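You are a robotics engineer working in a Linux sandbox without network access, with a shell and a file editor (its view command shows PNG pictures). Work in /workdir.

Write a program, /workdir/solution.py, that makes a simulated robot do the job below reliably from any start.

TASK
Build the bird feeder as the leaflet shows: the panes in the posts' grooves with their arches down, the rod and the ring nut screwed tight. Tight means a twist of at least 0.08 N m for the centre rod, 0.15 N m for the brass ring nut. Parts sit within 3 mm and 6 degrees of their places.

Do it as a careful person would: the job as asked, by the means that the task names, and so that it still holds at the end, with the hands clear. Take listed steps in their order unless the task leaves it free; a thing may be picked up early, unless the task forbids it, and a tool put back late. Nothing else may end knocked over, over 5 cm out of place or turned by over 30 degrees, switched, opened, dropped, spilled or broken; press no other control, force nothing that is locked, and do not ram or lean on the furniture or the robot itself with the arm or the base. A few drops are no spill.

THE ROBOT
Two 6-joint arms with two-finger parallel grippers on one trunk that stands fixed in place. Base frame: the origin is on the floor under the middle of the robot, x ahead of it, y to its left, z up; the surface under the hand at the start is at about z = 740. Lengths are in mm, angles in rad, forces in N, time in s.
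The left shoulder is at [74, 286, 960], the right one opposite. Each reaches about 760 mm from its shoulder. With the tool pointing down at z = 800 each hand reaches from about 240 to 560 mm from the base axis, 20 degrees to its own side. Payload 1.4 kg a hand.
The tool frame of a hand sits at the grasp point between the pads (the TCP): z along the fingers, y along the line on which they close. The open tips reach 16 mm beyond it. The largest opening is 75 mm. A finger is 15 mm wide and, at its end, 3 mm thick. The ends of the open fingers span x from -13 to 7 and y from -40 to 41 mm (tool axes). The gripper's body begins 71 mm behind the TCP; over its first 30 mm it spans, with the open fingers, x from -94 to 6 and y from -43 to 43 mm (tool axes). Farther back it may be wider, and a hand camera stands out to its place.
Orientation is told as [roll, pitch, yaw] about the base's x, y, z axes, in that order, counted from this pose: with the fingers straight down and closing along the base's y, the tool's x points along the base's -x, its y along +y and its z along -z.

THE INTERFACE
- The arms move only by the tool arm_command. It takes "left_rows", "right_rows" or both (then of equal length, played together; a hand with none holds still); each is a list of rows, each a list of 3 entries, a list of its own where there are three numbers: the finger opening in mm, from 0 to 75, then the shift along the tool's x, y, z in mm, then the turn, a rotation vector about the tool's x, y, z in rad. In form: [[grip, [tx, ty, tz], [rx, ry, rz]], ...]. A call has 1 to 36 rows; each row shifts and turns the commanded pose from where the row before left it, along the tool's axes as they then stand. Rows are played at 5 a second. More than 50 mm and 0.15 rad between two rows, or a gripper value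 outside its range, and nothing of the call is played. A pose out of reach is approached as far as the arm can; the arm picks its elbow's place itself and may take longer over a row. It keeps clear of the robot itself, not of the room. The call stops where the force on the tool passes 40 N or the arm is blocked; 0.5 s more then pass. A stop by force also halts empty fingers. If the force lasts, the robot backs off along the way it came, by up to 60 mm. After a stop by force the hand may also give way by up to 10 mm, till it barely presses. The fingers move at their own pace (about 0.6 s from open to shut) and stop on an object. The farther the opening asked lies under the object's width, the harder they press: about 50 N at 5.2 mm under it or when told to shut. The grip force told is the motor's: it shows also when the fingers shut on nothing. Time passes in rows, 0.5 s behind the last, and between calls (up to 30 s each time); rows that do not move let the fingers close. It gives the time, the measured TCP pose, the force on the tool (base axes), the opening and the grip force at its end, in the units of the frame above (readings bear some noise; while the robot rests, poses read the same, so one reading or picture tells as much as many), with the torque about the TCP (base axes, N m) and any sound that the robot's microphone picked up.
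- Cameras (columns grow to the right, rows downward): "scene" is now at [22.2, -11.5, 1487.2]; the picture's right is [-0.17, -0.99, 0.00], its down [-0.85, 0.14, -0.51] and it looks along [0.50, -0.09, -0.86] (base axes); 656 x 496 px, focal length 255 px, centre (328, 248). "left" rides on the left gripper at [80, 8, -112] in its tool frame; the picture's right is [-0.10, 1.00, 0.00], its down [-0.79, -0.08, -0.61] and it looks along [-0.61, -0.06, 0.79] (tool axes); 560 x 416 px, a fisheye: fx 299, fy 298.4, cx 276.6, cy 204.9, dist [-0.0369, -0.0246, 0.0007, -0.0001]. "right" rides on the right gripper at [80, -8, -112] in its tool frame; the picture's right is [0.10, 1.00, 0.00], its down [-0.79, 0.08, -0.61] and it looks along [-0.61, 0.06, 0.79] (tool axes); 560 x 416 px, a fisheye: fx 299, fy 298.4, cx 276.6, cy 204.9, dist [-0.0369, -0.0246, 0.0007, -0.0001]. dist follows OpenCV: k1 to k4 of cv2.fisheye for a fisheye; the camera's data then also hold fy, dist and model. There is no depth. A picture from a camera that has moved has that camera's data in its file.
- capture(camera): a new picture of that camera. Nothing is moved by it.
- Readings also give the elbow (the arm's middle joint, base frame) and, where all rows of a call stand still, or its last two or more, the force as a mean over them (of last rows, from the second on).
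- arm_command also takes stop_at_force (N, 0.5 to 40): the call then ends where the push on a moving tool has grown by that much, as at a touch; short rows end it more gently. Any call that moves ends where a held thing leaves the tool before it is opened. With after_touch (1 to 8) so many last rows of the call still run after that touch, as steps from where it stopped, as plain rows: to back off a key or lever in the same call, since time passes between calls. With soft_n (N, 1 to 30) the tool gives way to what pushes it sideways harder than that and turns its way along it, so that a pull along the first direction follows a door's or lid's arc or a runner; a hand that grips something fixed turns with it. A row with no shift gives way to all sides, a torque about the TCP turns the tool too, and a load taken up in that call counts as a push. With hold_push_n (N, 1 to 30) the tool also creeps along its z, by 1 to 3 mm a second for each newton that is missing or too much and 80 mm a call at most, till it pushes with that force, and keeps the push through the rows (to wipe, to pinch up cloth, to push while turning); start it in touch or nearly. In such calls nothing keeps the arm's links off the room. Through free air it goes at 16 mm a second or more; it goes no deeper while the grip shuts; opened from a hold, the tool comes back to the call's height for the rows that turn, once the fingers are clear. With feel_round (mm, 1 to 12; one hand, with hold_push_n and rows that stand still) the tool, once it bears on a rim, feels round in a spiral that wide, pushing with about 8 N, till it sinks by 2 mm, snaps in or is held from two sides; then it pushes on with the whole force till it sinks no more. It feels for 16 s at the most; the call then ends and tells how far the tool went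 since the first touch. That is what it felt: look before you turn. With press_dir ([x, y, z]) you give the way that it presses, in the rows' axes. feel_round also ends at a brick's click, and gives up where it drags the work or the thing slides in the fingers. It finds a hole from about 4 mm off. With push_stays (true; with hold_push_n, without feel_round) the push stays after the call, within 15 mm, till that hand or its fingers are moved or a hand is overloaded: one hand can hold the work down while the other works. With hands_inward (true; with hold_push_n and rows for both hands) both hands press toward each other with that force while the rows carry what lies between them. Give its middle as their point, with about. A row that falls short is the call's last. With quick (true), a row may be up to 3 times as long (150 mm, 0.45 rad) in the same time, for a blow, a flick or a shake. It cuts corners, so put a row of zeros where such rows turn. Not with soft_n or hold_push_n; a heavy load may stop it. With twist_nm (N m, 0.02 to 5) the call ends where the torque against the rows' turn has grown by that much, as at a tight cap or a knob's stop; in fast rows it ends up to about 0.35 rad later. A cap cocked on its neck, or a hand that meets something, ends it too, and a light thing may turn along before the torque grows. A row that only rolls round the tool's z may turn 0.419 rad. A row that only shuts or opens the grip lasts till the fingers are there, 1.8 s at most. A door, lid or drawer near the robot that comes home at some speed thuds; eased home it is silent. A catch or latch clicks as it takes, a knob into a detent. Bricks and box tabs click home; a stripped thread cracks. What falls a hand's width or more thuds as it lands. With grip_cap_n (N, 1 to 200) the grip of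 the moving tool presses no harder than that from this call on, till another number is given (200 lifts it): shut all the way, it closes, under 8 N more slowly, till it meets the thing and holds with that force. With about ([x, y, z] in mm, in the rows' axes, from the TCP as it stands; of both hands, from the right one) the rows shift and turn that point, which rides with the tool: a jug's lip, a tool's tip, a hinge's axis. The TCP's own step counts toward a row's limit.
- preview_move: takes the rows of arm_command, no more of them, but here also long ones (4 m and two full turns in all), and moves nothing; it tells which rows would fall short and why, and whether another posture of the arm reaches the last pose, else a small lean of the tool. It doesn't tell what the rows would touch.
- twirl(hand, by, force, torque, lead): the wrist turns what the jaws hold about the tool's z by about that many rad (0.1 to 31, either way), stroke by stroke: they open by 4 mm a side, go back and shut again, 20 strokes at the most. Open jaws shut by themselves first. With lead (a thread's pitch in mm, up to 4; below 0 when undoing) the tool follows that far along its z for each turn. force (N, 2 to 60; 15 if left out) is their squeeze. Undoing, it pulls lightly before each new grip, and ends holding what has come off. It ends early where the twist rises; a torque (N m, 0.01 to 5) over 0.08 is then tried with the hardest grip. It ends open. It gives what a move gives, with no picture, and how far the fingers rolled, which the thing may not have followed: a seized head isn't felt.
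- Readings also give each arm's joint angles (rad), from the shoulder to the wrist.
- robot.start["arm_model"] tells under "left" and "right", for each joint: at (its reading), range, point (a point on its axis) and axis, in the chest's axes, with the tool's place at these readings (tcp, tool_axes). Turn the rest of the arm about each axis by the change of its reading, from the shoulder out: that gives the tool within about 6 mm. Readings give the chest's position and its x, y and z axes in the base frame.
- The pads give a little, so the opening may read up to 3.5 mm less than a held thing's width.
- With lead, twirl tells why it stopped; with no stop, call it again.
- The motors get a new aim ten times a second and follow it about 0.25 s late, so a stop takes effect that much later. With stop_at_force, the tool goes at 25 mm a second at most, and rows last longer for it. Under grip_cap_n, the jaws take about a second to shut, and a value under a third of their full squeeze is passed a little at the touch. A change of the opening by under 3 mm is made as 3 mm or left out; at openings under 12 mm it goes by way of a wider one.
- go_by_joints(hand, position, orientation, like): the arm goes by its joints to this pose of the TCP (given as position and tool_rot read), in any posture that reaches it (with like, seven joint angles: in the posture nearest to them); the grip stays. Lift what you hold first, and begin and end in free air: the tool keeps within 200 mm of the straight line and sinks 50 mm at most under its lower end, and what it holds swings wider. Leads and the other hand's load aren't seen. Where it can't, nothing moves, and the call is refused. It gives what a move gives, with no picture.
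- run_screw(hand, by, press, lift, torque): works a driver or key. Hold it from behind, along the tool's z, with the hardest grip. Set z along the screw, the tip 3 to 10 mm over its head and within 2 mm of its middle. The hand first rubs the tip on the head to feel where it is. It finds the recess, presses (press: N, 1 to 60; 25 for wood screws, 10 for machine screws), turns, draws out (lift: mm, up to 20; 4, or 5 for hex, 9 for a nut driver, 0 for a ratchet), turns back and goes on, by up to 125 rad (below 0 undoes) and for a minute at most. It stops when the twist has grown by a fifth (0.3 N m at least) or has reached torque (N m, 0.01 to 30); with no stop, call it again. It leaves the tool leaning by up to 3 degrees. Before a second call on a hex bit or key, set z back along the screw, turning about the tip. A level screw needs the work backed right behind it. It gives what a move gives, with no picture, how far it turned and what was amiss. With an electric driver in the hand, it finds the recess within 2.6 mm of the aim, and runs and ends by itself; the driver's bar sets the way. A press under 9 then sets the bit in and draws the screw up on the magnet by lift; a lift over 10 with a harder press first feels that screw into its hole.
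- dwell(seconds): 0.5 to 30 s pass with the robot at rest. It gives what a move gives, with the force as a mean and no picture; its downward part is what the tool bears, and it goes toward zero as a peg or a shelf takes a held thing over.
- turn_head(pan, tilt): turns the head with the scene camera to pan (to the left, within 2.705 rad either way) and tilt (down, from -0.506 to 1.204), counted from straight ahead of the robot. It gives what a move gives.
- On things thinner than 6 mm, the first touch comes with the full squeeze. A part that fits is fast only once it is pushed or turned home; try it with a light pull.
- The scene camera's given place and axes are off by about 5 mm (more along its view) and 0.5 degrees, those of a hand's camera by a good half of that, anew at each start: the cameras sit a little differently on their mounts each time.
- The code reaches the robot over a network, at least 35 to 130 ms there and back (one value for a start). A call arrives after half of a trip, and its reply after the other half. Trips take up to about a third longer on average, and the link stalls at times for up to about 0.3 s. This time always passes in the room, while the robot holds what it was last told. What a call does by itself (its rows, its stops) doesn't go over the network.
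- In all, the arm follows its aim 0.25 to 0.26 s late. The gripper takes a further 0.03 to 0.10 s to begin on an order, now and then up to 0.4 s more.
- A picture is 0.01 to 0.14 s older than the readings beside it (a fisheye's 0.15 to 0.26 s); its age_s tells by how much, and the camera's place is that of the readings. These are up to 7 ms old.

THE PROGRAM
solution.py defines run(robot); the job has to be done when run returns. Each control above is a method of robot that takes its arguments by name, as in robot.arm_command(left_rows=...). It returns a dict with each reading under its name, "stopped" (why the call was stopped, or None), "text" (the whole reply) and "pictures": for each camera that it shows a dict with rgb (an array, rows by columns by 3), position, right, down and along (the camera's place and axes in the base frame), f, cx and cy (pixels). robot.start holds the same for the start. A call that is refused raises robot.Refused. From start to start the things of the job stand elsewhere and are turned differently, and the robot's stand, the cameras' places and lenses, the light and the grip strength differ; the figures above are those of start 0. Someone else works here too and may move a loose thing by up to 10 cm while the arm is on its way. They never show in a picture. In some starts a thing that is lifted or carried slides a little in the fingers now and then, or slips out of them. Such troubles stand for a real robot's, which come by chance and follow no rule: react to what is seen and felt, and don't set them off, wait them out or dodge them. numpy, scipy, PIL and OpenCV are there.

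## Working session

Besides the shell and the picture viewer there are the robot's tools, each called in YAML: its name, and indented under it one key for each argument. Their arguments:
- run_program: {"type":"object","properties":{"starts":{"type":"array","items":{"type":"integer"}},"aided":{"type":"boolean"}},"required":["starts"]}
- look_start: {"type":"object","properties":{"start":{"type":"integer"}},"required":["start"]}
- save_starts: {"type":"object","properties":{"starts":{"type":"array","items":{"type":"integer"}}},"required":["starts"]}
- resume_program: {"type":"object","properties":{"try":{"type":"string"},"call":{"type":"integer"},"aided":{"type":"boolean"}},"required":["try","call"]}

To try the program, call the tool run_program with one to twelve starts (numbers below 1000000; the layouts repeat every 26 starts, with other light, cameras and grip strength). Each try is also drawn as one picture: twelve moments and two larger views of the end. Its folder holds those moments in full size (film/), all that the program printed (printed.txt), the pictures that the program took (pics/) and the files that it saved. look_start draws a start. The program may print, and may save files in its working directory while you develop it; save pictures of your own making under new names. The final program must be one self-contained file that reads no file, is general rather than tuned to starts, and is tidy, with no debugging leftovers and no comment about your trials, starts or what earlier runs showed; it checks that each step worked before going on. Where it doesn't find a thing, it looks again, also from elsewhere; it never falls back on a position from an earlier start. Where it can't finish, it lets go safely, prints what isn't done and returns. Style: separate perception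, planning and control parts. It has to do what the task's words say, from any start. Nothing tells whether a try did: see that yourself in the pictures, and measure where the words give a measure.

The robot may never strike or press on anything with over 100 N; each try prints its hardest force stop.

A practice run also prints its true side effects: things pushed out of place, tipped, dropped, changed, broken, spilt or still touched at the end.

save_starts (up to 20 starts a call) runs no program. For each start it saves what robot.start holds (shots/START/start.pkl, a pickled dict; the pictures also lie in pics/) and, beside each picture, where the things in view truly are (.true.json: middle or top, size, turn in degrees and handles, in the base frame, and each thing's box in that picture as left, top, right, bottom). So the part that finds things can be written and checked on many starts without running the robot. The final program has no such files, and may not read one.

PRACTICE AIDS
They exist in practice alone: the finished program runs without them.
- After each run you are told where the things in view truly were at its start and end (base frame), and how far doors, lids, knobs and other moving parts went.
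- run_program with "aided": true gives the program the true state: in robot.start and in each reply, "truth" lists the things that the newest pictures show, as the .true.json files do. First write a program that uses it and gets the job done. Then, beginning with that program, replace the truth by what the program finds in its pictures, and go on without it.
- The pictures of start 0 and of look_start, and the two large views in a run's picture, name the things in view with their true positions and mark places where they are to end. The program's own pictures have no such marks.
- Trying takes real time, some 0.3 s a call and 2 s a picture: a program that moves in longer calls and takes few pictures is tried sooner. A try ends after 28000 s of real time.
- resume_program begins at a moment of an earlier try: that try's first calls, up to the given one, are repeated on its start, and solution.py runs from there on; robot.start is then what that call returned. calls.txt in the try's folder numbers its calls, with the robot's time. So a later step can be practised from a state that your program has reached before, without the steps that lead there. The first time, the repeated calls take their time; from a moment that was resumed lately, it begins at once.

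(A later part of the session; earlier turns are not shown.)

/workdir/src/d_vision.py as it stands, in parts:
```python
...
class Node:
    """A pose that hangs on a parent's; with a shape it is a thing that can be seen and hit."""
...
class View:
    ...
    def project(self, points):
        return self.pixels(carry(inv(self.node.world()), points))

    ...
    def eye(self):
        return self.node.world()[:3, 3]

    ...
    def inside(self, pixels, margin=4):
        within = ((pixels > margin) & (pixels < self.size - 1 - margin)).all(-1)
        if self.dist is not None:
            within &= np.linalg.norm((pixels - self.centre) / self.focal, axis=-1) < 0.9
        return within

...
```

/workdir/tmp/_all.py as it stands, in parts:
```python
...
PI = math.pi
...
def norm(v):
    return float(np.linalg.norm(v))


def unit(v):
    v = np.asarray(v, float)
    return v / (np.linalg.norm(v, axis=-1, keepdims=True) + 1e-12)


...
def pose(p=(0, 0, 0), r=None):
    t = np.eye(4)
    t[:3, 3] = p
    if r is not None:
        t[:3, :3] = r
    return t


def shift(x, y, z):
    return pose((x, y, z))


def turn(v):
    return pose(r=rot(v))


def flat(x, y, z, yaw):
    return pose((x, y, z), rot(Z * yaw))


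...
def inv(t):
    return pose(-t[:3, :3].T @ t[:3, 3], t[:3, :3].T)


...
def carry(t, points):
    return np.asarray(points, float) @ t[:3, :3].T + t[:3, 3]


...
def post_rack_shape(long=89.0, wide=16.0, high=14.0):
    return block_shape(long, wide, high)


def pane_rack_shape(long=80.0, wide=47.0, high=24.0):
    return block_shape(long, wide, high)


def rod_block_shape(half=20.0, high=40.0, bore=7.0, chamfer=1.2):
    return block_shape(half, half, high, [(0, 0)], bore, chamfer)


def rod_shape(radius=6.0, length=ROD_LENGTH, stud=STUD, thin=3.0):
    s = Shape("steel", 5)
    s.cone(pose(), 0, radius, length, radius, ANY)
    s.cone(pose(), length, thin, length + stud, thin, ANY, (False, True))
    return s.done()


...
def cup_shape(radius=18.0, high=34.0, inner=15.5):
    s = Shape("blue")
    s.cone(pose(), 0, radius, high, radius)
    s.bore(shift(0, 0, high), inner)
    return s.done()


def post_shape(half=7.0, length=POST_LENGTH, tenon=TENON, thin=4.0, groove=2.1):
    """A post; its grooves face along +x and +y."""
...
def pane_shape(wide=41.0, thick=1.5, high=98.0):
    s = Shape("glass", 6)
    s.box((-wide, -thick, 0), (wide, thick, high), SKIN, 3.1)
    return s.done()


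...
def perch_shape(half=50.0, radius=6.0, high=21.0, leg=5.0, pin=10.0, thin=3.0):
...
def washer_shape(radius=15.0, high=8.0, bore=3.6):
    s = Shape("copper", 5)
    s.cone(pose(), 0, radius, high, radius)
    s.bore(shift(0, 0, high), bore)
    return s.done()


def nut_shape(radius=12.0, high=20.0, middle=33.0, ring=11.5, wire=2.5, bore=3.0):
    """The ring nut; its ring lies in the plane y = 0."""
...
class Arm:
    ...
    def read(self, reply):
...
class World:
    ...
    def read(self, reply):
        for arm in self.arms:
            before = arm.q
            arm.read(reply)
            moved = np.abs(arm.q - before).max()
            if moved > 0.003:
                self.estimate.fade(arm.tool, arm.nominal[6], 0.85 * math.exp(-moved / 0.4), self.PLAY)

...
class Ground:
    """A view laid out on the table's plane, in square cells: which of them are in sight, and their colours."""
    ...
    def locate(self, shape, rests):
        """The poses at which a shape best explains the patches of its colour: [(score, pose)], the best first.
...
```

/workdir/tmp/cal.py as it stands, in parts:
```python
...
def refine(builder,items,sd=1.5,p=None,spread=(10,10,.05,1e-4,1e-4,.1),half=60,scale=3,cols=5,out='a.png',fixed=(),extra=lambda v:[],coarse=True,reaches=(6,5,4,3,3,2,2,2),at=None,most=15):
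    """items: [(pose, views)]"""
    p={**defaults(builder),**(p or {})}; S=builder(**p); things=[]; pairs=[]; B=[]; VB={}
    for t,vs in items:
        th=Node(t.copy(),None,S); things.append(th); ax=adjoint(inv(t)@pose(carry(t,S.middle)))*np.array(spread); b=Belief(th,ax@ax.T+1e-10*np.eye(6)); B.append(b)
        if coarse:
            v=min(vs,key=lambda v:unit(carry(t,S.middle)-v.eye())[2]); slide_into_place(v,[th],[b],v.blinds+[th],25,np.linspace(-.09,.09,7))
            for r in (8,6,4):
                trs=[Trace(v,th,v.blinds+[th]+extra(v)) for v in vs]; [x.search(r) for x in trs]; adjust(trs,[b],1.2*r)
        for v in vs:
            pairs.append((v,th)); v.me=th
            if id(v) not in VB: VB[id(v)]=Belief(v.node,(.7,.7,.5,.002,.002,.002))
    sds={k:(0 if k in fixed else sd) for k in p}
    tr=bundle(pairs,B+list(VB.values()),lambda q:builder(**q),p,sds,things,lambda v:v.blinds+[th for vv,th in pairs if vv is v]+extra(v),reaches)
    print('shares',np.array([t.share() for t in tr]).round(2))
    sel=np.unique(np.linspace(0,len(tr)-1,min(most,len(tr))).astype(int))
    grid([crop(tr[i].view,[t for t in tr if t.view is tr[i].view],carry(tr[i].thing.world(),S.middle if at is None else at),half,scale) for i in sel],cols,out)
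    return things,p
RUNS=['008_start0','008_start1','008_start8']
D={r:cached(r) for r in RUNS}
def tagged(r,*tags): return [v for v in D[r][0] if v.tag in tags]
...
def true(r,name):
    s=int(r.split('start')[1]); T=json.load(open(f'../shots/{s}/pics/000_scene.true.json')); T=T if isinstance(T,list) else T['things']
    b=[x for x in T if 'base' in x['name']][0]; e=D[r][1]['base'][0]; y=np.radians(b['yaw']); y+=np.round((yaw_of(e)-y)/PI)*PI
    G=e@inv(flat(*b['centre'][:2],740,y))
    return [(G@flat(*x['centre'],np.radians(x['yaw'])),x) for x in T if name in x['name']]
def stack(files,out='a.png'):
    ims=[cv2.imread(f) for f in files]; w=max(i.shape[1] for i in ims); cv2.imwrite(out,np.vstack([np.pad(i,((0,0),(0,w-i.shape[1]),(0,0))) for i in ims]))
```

View /workdir/tmp/a.png

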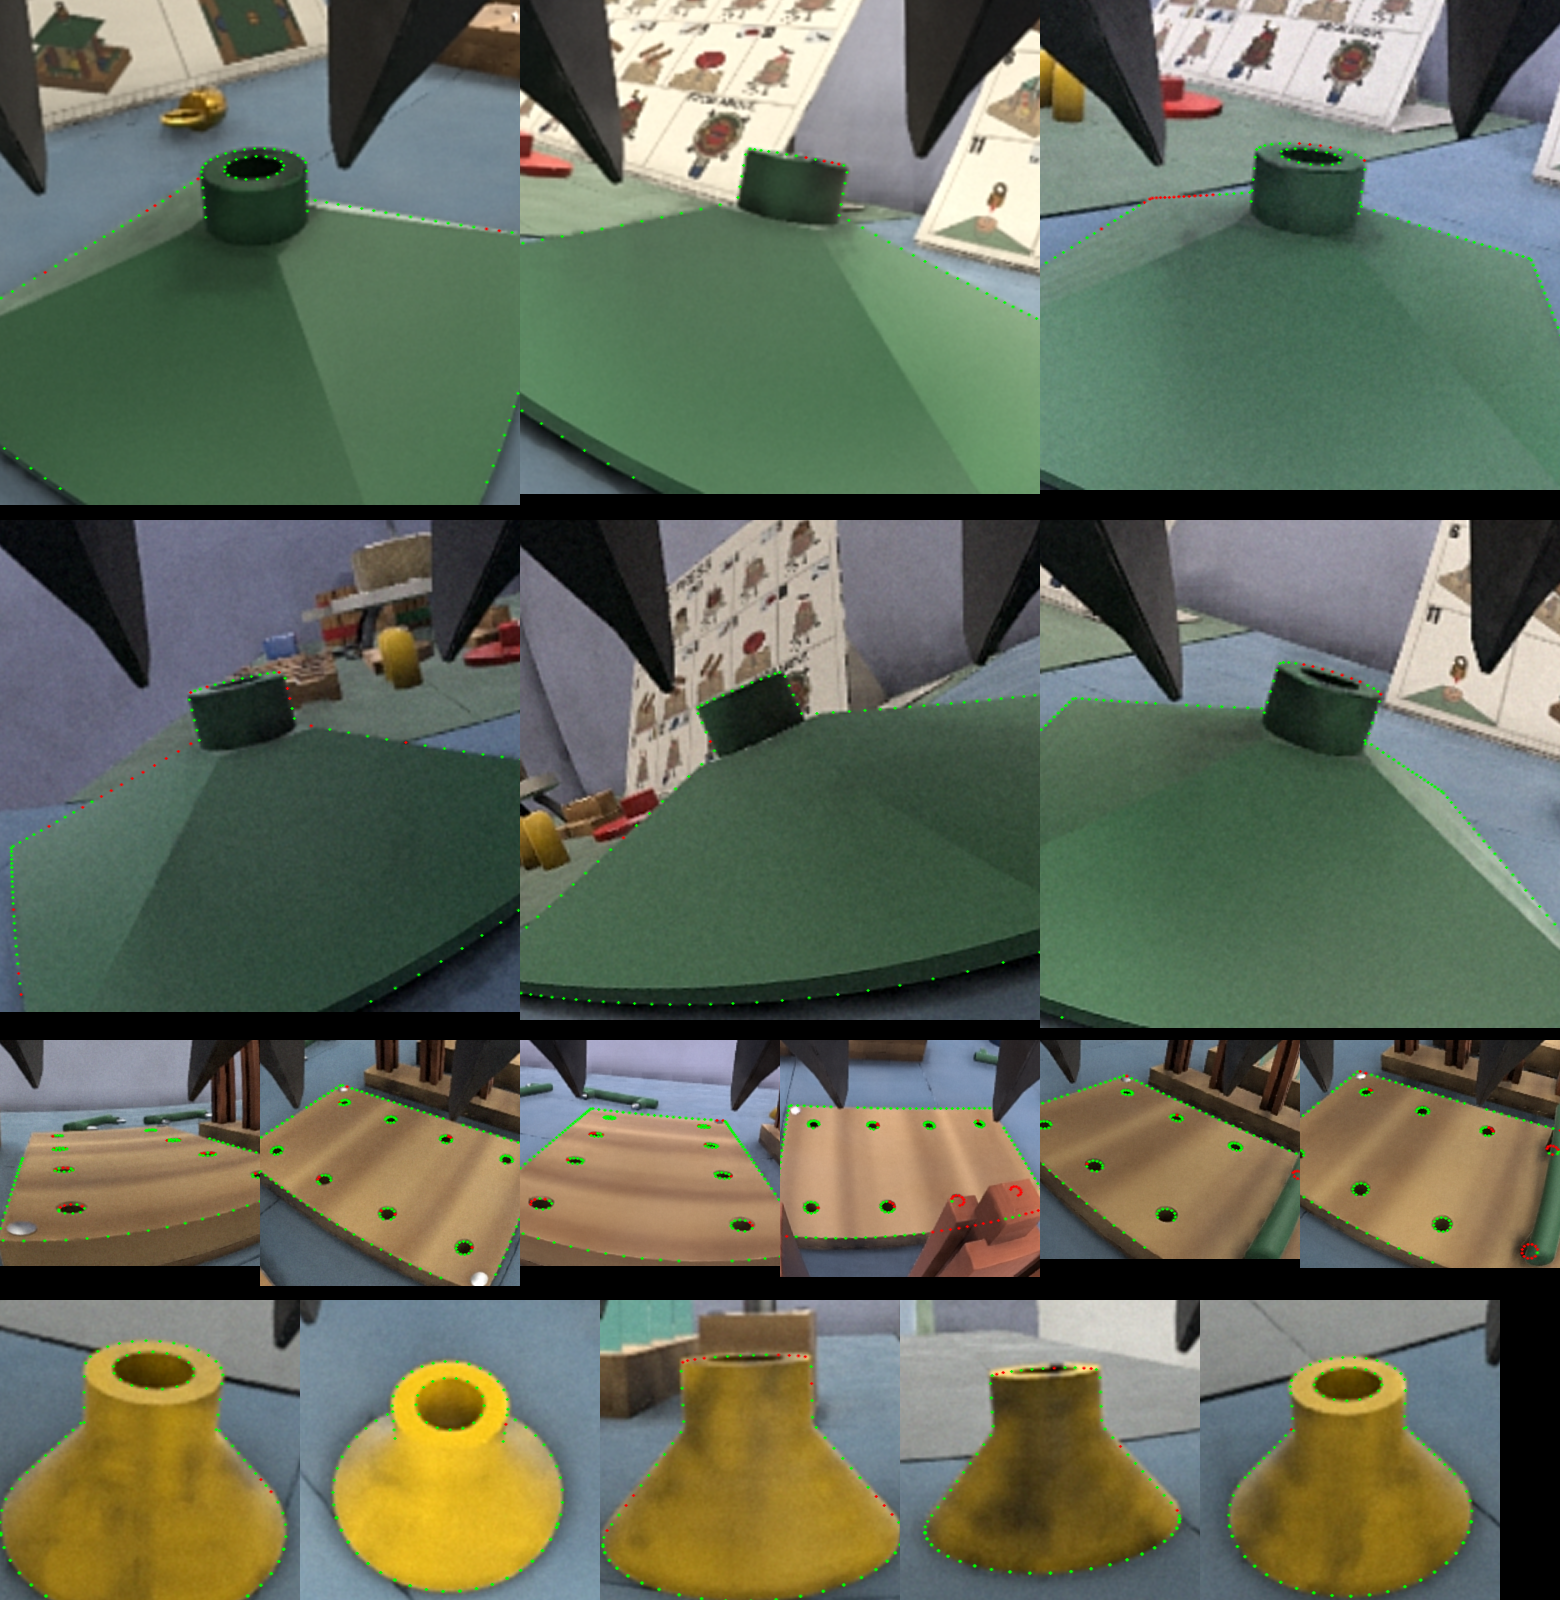

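```bash
cd /workdir/tmp && cat > t7.py <<'E'
from cal import *
PT=('post0','post2','pane0','block0','rod_block0')
def posts(r): return [t@flat(0,0,-51,0) for t,_ in true(r,'post')]
def panes(r): return [t@shift(0,0,-49) for t,_ in true(r,'pane')]
PS,NS=post_shape(),pane_shape()
for r in RUNS:
    for v in D[r][0]: v.P=[Node(t,None,PS) for t in posts(r)]; v.N=[Node(t,None,NS) for t in panes(r)]; v.R=[Node(posts(r)[0]@flat(0,-69,-15,PI/2),None,post_rack_shape()),Node(posts(r)[0]@flat(-98,-58,-15,PI/2),None,pane_rack_shape())]
print('post'); th,_=refine(post_shape,[(t,tagged(r,*PT)) for r in RUNS for t in posts(r)],coarse=False,spread=(1,1,1,.005,.005,.02),extra=lambda v:v.N+v.R[1:],half=110,scale=2,cols=4,out='a.png',most=8,reaches=(4,3,3,2,2)); print(np.array([t.t[2,3] for t in th]))
print('prack'); th,_=refine(post_rack_shape,[(posts(r)[0]@flat(0,-69,-15,PI/2),tagged(r,*PT)) for r in RUNS],coarse=False,spread=(1,1,.05,1e-4,1e-4,.005),sd=3,extra=lambda v:v.N+v.P+v.R[1:],half=110,scale=2,cols=4,out='b.png',most=4,reaches=(12,9,6,4,3,3,2,2)); print([carry(inv(true(r,'post')[0][0]),t.t[:3,3]) for t,r in zip(th,RUNS)])
print('nrack'); th,_=refine(pane_rack_shape,[(posts(r)[0]@flat(-98,-58,-15,PI/2),tagged(r,*PT)) for r in RUNS],coarse=False,spread=(1,1,.05,1e-4,1e-4,.005),sd=3,extra=lambda v:v.N+v.P,half=110,scale=2,cols=4,out='c.png',most=4,reaches=(12,9,6,4,3,3,2,2)); print([carry(inv(true(r,'post')[0][0]),t.t[:3,3]) for t,r in zip(th,RUNS)])
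stack(['a.png','b.png','c.png'])
E
python3 t7.py
```

```text
post
half=7.81±0.01, length=99.64±0.07, tenon=10.85±0.03, thin=3.87±0.01, groove=2.18±0.01 rms 0.55
shares [0.31 0.6  0.76 0.71 0.69 0.36 0.89 0.82 0.86 0.91 0.89 0.78 0.8  0.   0.46 0.66 0.76 0.63 0.44 0.75 0.34 0.67 0.85 0.67 0.91 0.85 0.   0.56 0.75 0.57 0.61 0.63 0.91 0.6  0.53 0.24 0.79 0.85 0.41
 0.   0.87 0.   0.83 0.47 0.   0.87 0.96 0.88 0.73 0.76 0.8  0.9  0.91 0.12 0.   0.83 0.   0.89 0.87 0.   0.41 0.69 0.65 0.77 0.94 0.99 0.91 0.83 0.84 0.93 0.61 0.89 0.43 0.68 0.54 0.92 0.89 0.54
 0.09 0.92 0.87 0.83 0.87 0.88 0.22 0.82 0.21 1.   0.79 0.78 0.89 0.48 0.59 0.89 0.72 0.95 0.91 0.76 0.   0.75 0.44 0.9  0.85 1.   0.   0.83 0.   0.88 0.69 0.95 0.91 0.8  0.   0.9  0.71 0.92 0.33
 0.64 0.77 0.72 0.3  0.   0.98 0.96 0.8  0.88 0.44 0.91 0.86 0.5  0.78 0.86 0.   0.79 0.   0.79 0.87 0.43 0.64 0.85 0.52 0.36 0.58 0.86 0.91 0.81 0.7  0.22 0.92 0.87 0.59 0.66 0.92 0.72 0.78 0.
 0.61 0.58 0.71 0.78 0.96 0.79 0.17 0.72 0.86 0.83 0.93 0.62 1.   0.91 0.88 0.76 0.88 0.76 0.65 0.56 0.   0.46 0.8  0.38 0.97 0.98 1.   0.11 0.83 0.93 0.78 0.92 0.61 0.   0.89 0.   0.83 0.   1.
 0.7  0.92 0.5  0.86 0.89]
[755.882 755.904 755.815 755.751 756.33  756.243 756.271 756.285 756.121 756.047 756.098 756.081]
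prack
long=85.47±0.1, wide=17.2±0.03, high=15.47±0.19 rms 0.37
shares [0.96 0.86 0.57 0.98 0.77 1.   0.98 0.94 0.95 1.   1.   1.   0.96 0.96 0.88 0.98 1.   0.   0.79 0.92 1.   1.   0.9  0.92 1.   0.8  1.   1.   0.96 1.   0.98 0.   1.   0.   1.   0.97 0.98 1.   1.
 1.   0.96 1.   0.91 0.   0.92 1.   0.95 1.   1.   0.91]
[array([  0.546, -69.314, -66.008]), array([  0.365, -68.012, -65.984]), array([ -0.418, -67.503, -66.008])]
nrack
long=75.33±0.12, wide=48.06±0.06, high=27.65±0.2 rms 0.34
shares [0.   1.   0.   1.   0.94 1.   0.89 1.   1.   1.   0.   0.   0.93 0.   0.   1.   1.   0.   0.96 0.   1.   1.   1.   1.   1.   0.   0.   0.   1.   0.93 0.96 0.96 0.94 0.91 1.   0.86 0.96 1.   1.
 0.79 0.91 0.92 0.98 0.95 0.94 1.   0.88 0.   0.   0.94]
[array([-97.572, -59.196, -65.994]), array([-97.999, -57.985, -65.999]), array([-98.575, -56.655, -66.006])]
```

View /workdir/tmp/a.png

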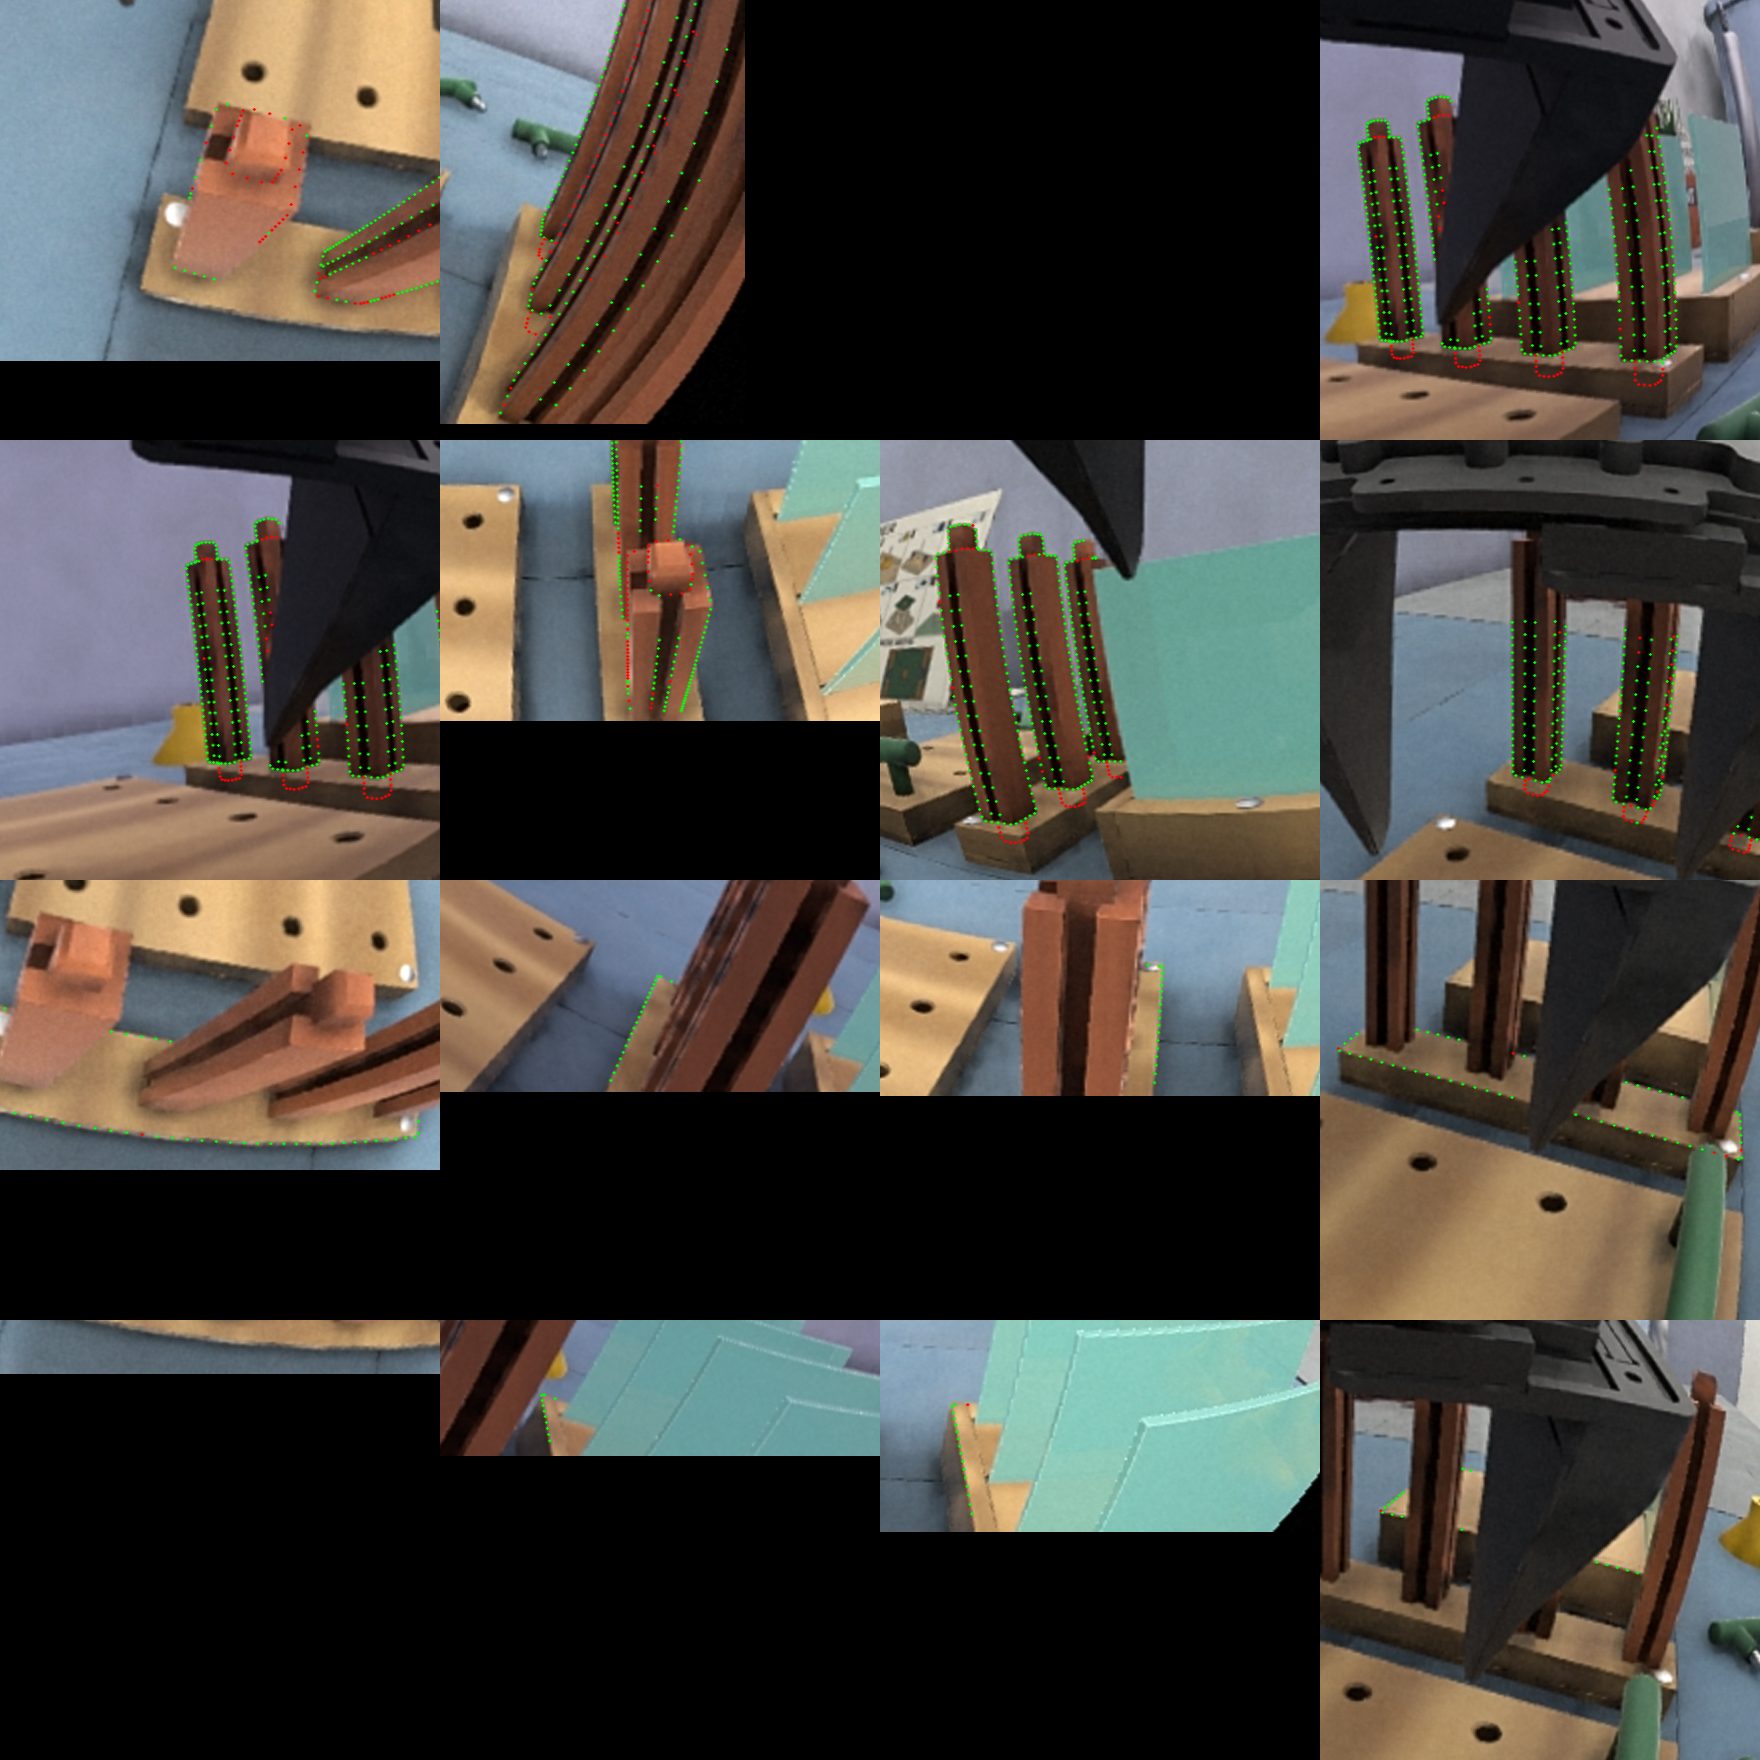

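```bash
cd /workdir/tmp && sed -i "s/print('shares',np.array(\[t.share() for t in tr\]).round(2))/print('shares',np.percentile([t.share() for t in tr if len(t.points)>10],(10,25,50,75)).round(2))/" cal.py && cat > t7.py <<'E'
from cal import *
PT=('post0','post2','pane0','block0','rod_block0','rod0','cone0')
def posts(r): return [t@flat(0,0,-50,0) for t,_ in true(r,'post')]
def panes(r): return [t@shift(0,0,-49) for t,_ in true(r,'pane')]
def vis(r,t,h,most=330): return [v for v in D[r][0] if v.inside(v.project(carry(t,(0,0,h))),40) and norm(carry(t,(0,0,h))-v.eye())<most]
PS,NS=post_shape(8,100),pane_shape()
for r in RUNS:
    for v in D[r][0]: v.P=[Node(t,None,PS) for t in posts(r)]; v.N=[Node(t,None,NS) for t in panes(r)]; v.R=[Node(posts(r)[0]@flat(0,-69,-16,PI/2),None,post_rack_shape(85.5,17,16)),Node(posts(r)[0]@flat(-98,-58,-16,PI/2),None,pane_rack_shape(75,48,28))]; v.B=Node(posts(r)[0]@flat(-199,-8,-16,PI/2),None,rod_block_shape())
print('pane'); th,_=refine(pane_shape,[(t,tagged(r,*PT)) for r in RUNS for t in panes(r)],coarse=False,spread=(1,1,.3,.005,.03,.01),extra=lambda v:v.P+v.R,half=110,scale=2,cols=4,out='a.png',most=4,reaches=(6,4,3,3,2,2)); print(np.array([t.t[:3,2] for t in th]).T)
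print('rodblock'); th,_=refine(rod_block_shape,[(D[r][0][0].B.t,vis(r,D[r][0][0].B.t,40)) for r in RUNS],coarse=False,spread=(1,1,.05,1e-4,1e-4,.005),sd=3,extra=lambda v:v.N+v.P+v.R+[Node(v.B.t@shift(0,0,10),None,rod_shape())],half=55,scale=4,cols=4,out='b.png',most=4,reaches=(12,9,6,4,3,3,2,2)); print([carry(inv(true(r,'post')[0][0]),t.t[:3,3]) for t,r in zip(th,RUNS)])
print('rod'); th,_=refine(rod_shape,[(t.t@shift(0,0,10),tagged(r,'rod0','pane0','rod_block0')) for t,r in zip(th,RUNS)],p=dict(length=175.),coarse=False,spread=(1,1,.05,.03,.03,1e-4),sd=5,extra=lambda v:v.N+v.P+v.R+[v.B],half=55,scale=4,cols=4,out='c.png',most=8,reaches=(16,12,9,6,4,3,3,2,2),at=(0,0,180)); print(np.array([t.t[:3,2] for t in th]))
stack(['a.png','b.png','c.png'])
E
python3 t7.py
```

```text
pane
wide=39.98±0.04, thick=1.54±0.02, high=97.82±0.16 rms 0.49
shares [0.3  0.56 0.81 0.96]
[[-0.02  -0.024 -0.028 -0.018 -0.026 -0.023 -0.04  -0.021 -0.024 -0.028 -0.027 -0.032]
 [ 0.005  0.003  0.009 -0.002  0.01   0.009 -0.004  0.002  0.003 -0.     0.005 -0.001]
 [ 1.     1.     1.     1.     1.     1.     0.999  1.     1.     1.     1.     0.999]]
rodblock
half=22.16±0.05, high=42.76±0.28, bore=8.61±0.08, chamfer=-0.18±0.11 rms 0.44
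shares [0.71 0.86 0.91 0.95]
[array([-198.941,   -6.853,  -65.987]), array([-200.236,   -4.945,  -65.998]), array([-199.552,   -4.118,  -66.014])]
rod
radius=6.9±0.02, length=172.1±0.26, stud=25.58±0.21, thin=2.0±0.03 rms 0.62
shares [0.37 0.49 0.67 0.85]
[[ 0.004  0.002  1.   ]
 [ 0.039 -0.019  0.999]
 [-0.004  0.006  1.   ]]
```

View /workdir/tmp/a.png

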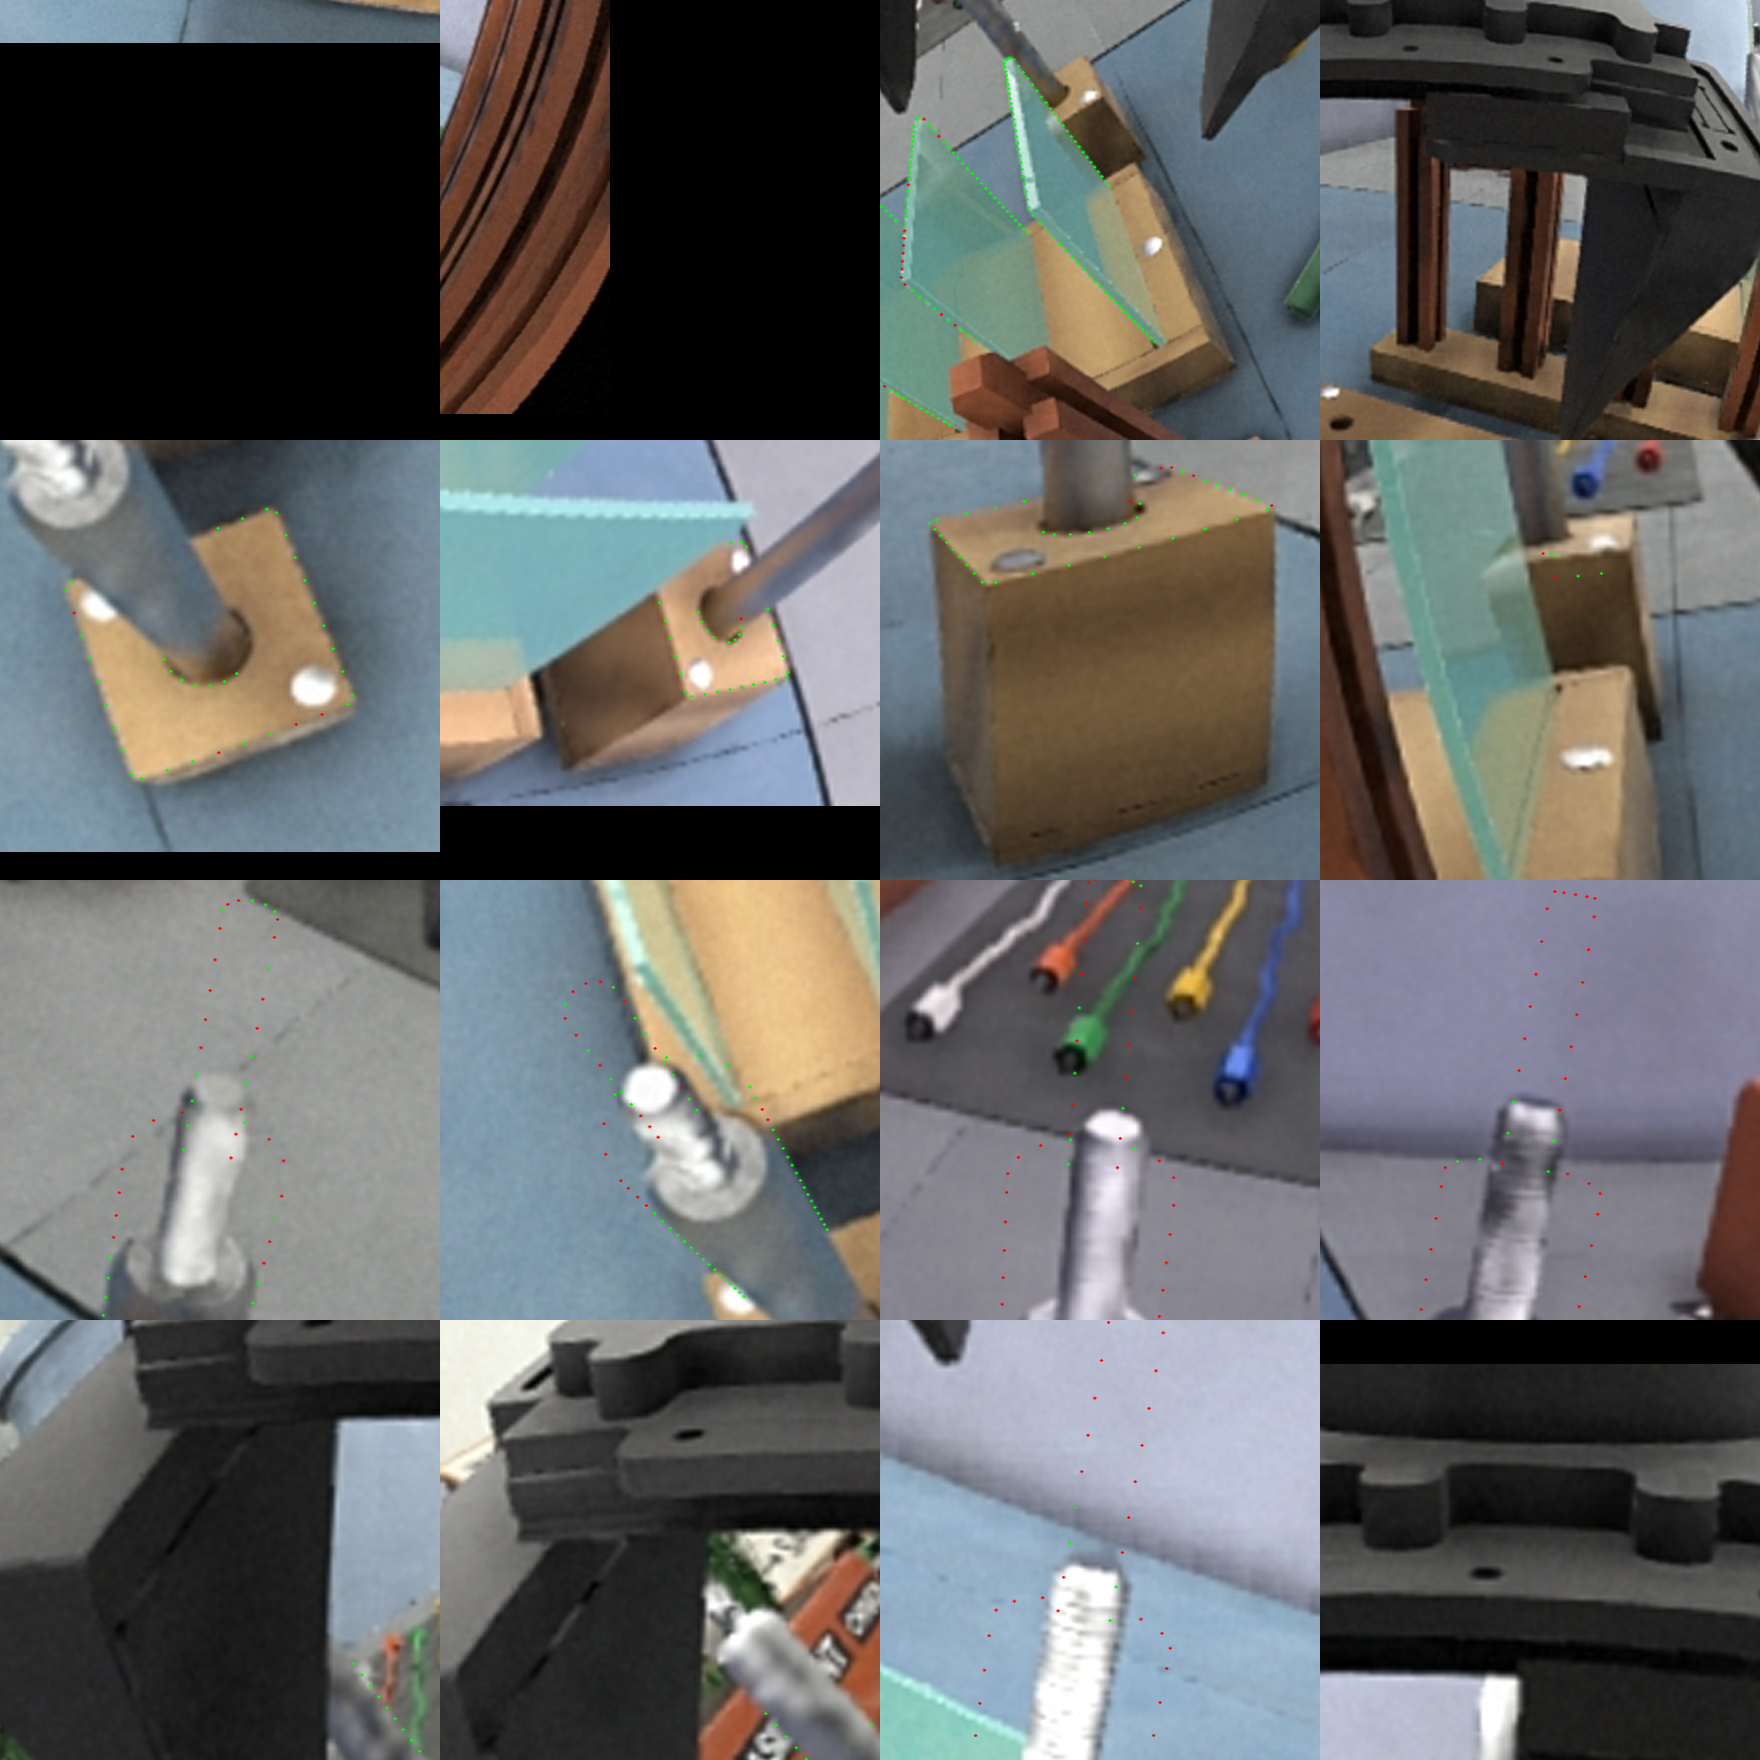

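```bash
cd /workdir/tmp && python3 - <<'E'
s=open('t7.py').read()
s=s[:s.index("print('pane')")]+'''
B={r:D[r][0][0].B.t@shift(x,0,0) for r,x in zip(RUNS,(-1,-3,-4))}
print('rod'); th,_=refine(rod_shape,[(B[r]@shift(0,0,4),tagged(r,'rod0','pane0','rod_block0')) for r in RUNS],p=dict(length=160.,radius=7.),coarse=False,spread=(1,1,.05,.03,.03,1e-4),sd=5,extra=lambda v:v.N+v.P+v.R+[v.B],half=55,scale=3,cols=5,out='c.png',most=5,reaches=(16,12,9,6,4,3,3,2,2),at=(0,0,170)); print(np.array([t.t[:3,2] for t in th]))
def lying(shape,r):
    t=turn(r); return shift(0,0,-carry(t,shape.corners)[:,2].min())@t
def found(S,rests,r,t,vs):
    v=min(vs,key=lambda v:unit(t[:3,3]-v.eye())[2]); G=Ground(v,t[:2,3]-110,t[:2,3]+110,1.25,v.blinds); F=G.locate(S,rests); F=[f for f in F if norm(f[1][:2,3]-t[:2,3])<40]
    print(round(F[0][0],2) if F else None,end=' '); return (F[0][1],vs) if F and F[0][0]>.4 else None
def items(S,rests,name,n,most=330):
    it=[found(S,rests,r,t,vis(r,t,5,most)) for r in RUNS for t in D[r][1][name][:n] if len(vis(r,t,5,most))>2]; return [i for i in it if i]
P=perch_shape(); N=nut_shape(); I=pose()
it=[i for i in items(P,[(lying(P,X*PI/2),2*PI)],'perch',4,260) if abs(i[0][1,3]+260)>15]
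print('perch'); th,_=refine(perch_shape,it,coarse=False,spread=(2,2,.3,.04,.04,.05),half=80,scale=2,out='a.png',most=5); print(np.array([t.t[2] for t in th]))
print('cup'); refine(cup_shape,items(cup_shape(),[(I,0)],'cup',2),coarse=False,half=55,scale=3,out='b.png',most=5)
print('washer'); refine(washer_shape,items(washer_shape(),[(I,0)],'washer',1,400),coarse=False,half=27,scale=6,out='d.png',most=5)
print('nut'); th,_=refine(nut_shape,items(N,[(lying(N,X*PI/2),2*PI)],'nut',1),coarse=False,spread=(2,2,2,.1,.1,.1),half=55,scale=3,out='e.png',most=10); print(np.array([t.t[2] for t in th]))
stack(['c.png','a.png','b.png','d.png','e.png'])
'''
open('t7.py','w').write(s)
E
python3 t7.py
```

```text
rod
radius=6.75±0.02, length=159.01±0.29, stud=23.95±0.11, thin=1.79±0.03 rms 0.69
shares [0.22 0.38 0.57 0.74]
[[ 0.013 -0.006  1.   ]
 [ 0.004  0.016  1.   ]
 [-0.001 -0.003  1.   ]]
0.85 None 0.85 0.82 0.86 None 0.83 perch
half=48.83±0.05, radius=6.03±0.01, high=19.69±0.05, leg=5.21±0.02, pin=10.59±0.06, thin=1.59±0.02 rms 0.63
shares [0.56 0.69 0.79 0.88]
[[  0.006   1.     -0.01  746.148]
 [ -0.01    1.      0.016 746.241]
 [  0.005   0.999  -0.039 746.421]
 [  0.      0.999   0.046 745.574]
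 [  0.003   1.     -0.015 745.704]]
cup
0.87 0.65 0.88 None radius=17.18±0.03, high=33.5±0.05, inner=15.33±0.03 rms 0.62
shares [0.69 0.73 0.8  0.92]
washer
0.88 0.9 0.77 radius=16.79±0.05, high=9.16±0.07, bore=3.54±0.07 rms 0.36
shares [0.54 0.94 0.98 1.  ]
nut
0.8 0.83 radius=12.32±0.03, high=17.04±0.09, middle=30.8±0.09, ring=10.95±0.04, wire=1.85±0.02, bore=3.22±0.04 rms 0.69
shares [0.32 0.46 0.66 0.83]
[[  0.007   0.999   0.041 751.956]
 [ -0.001   0.999   0.041 752.81 ]]
```

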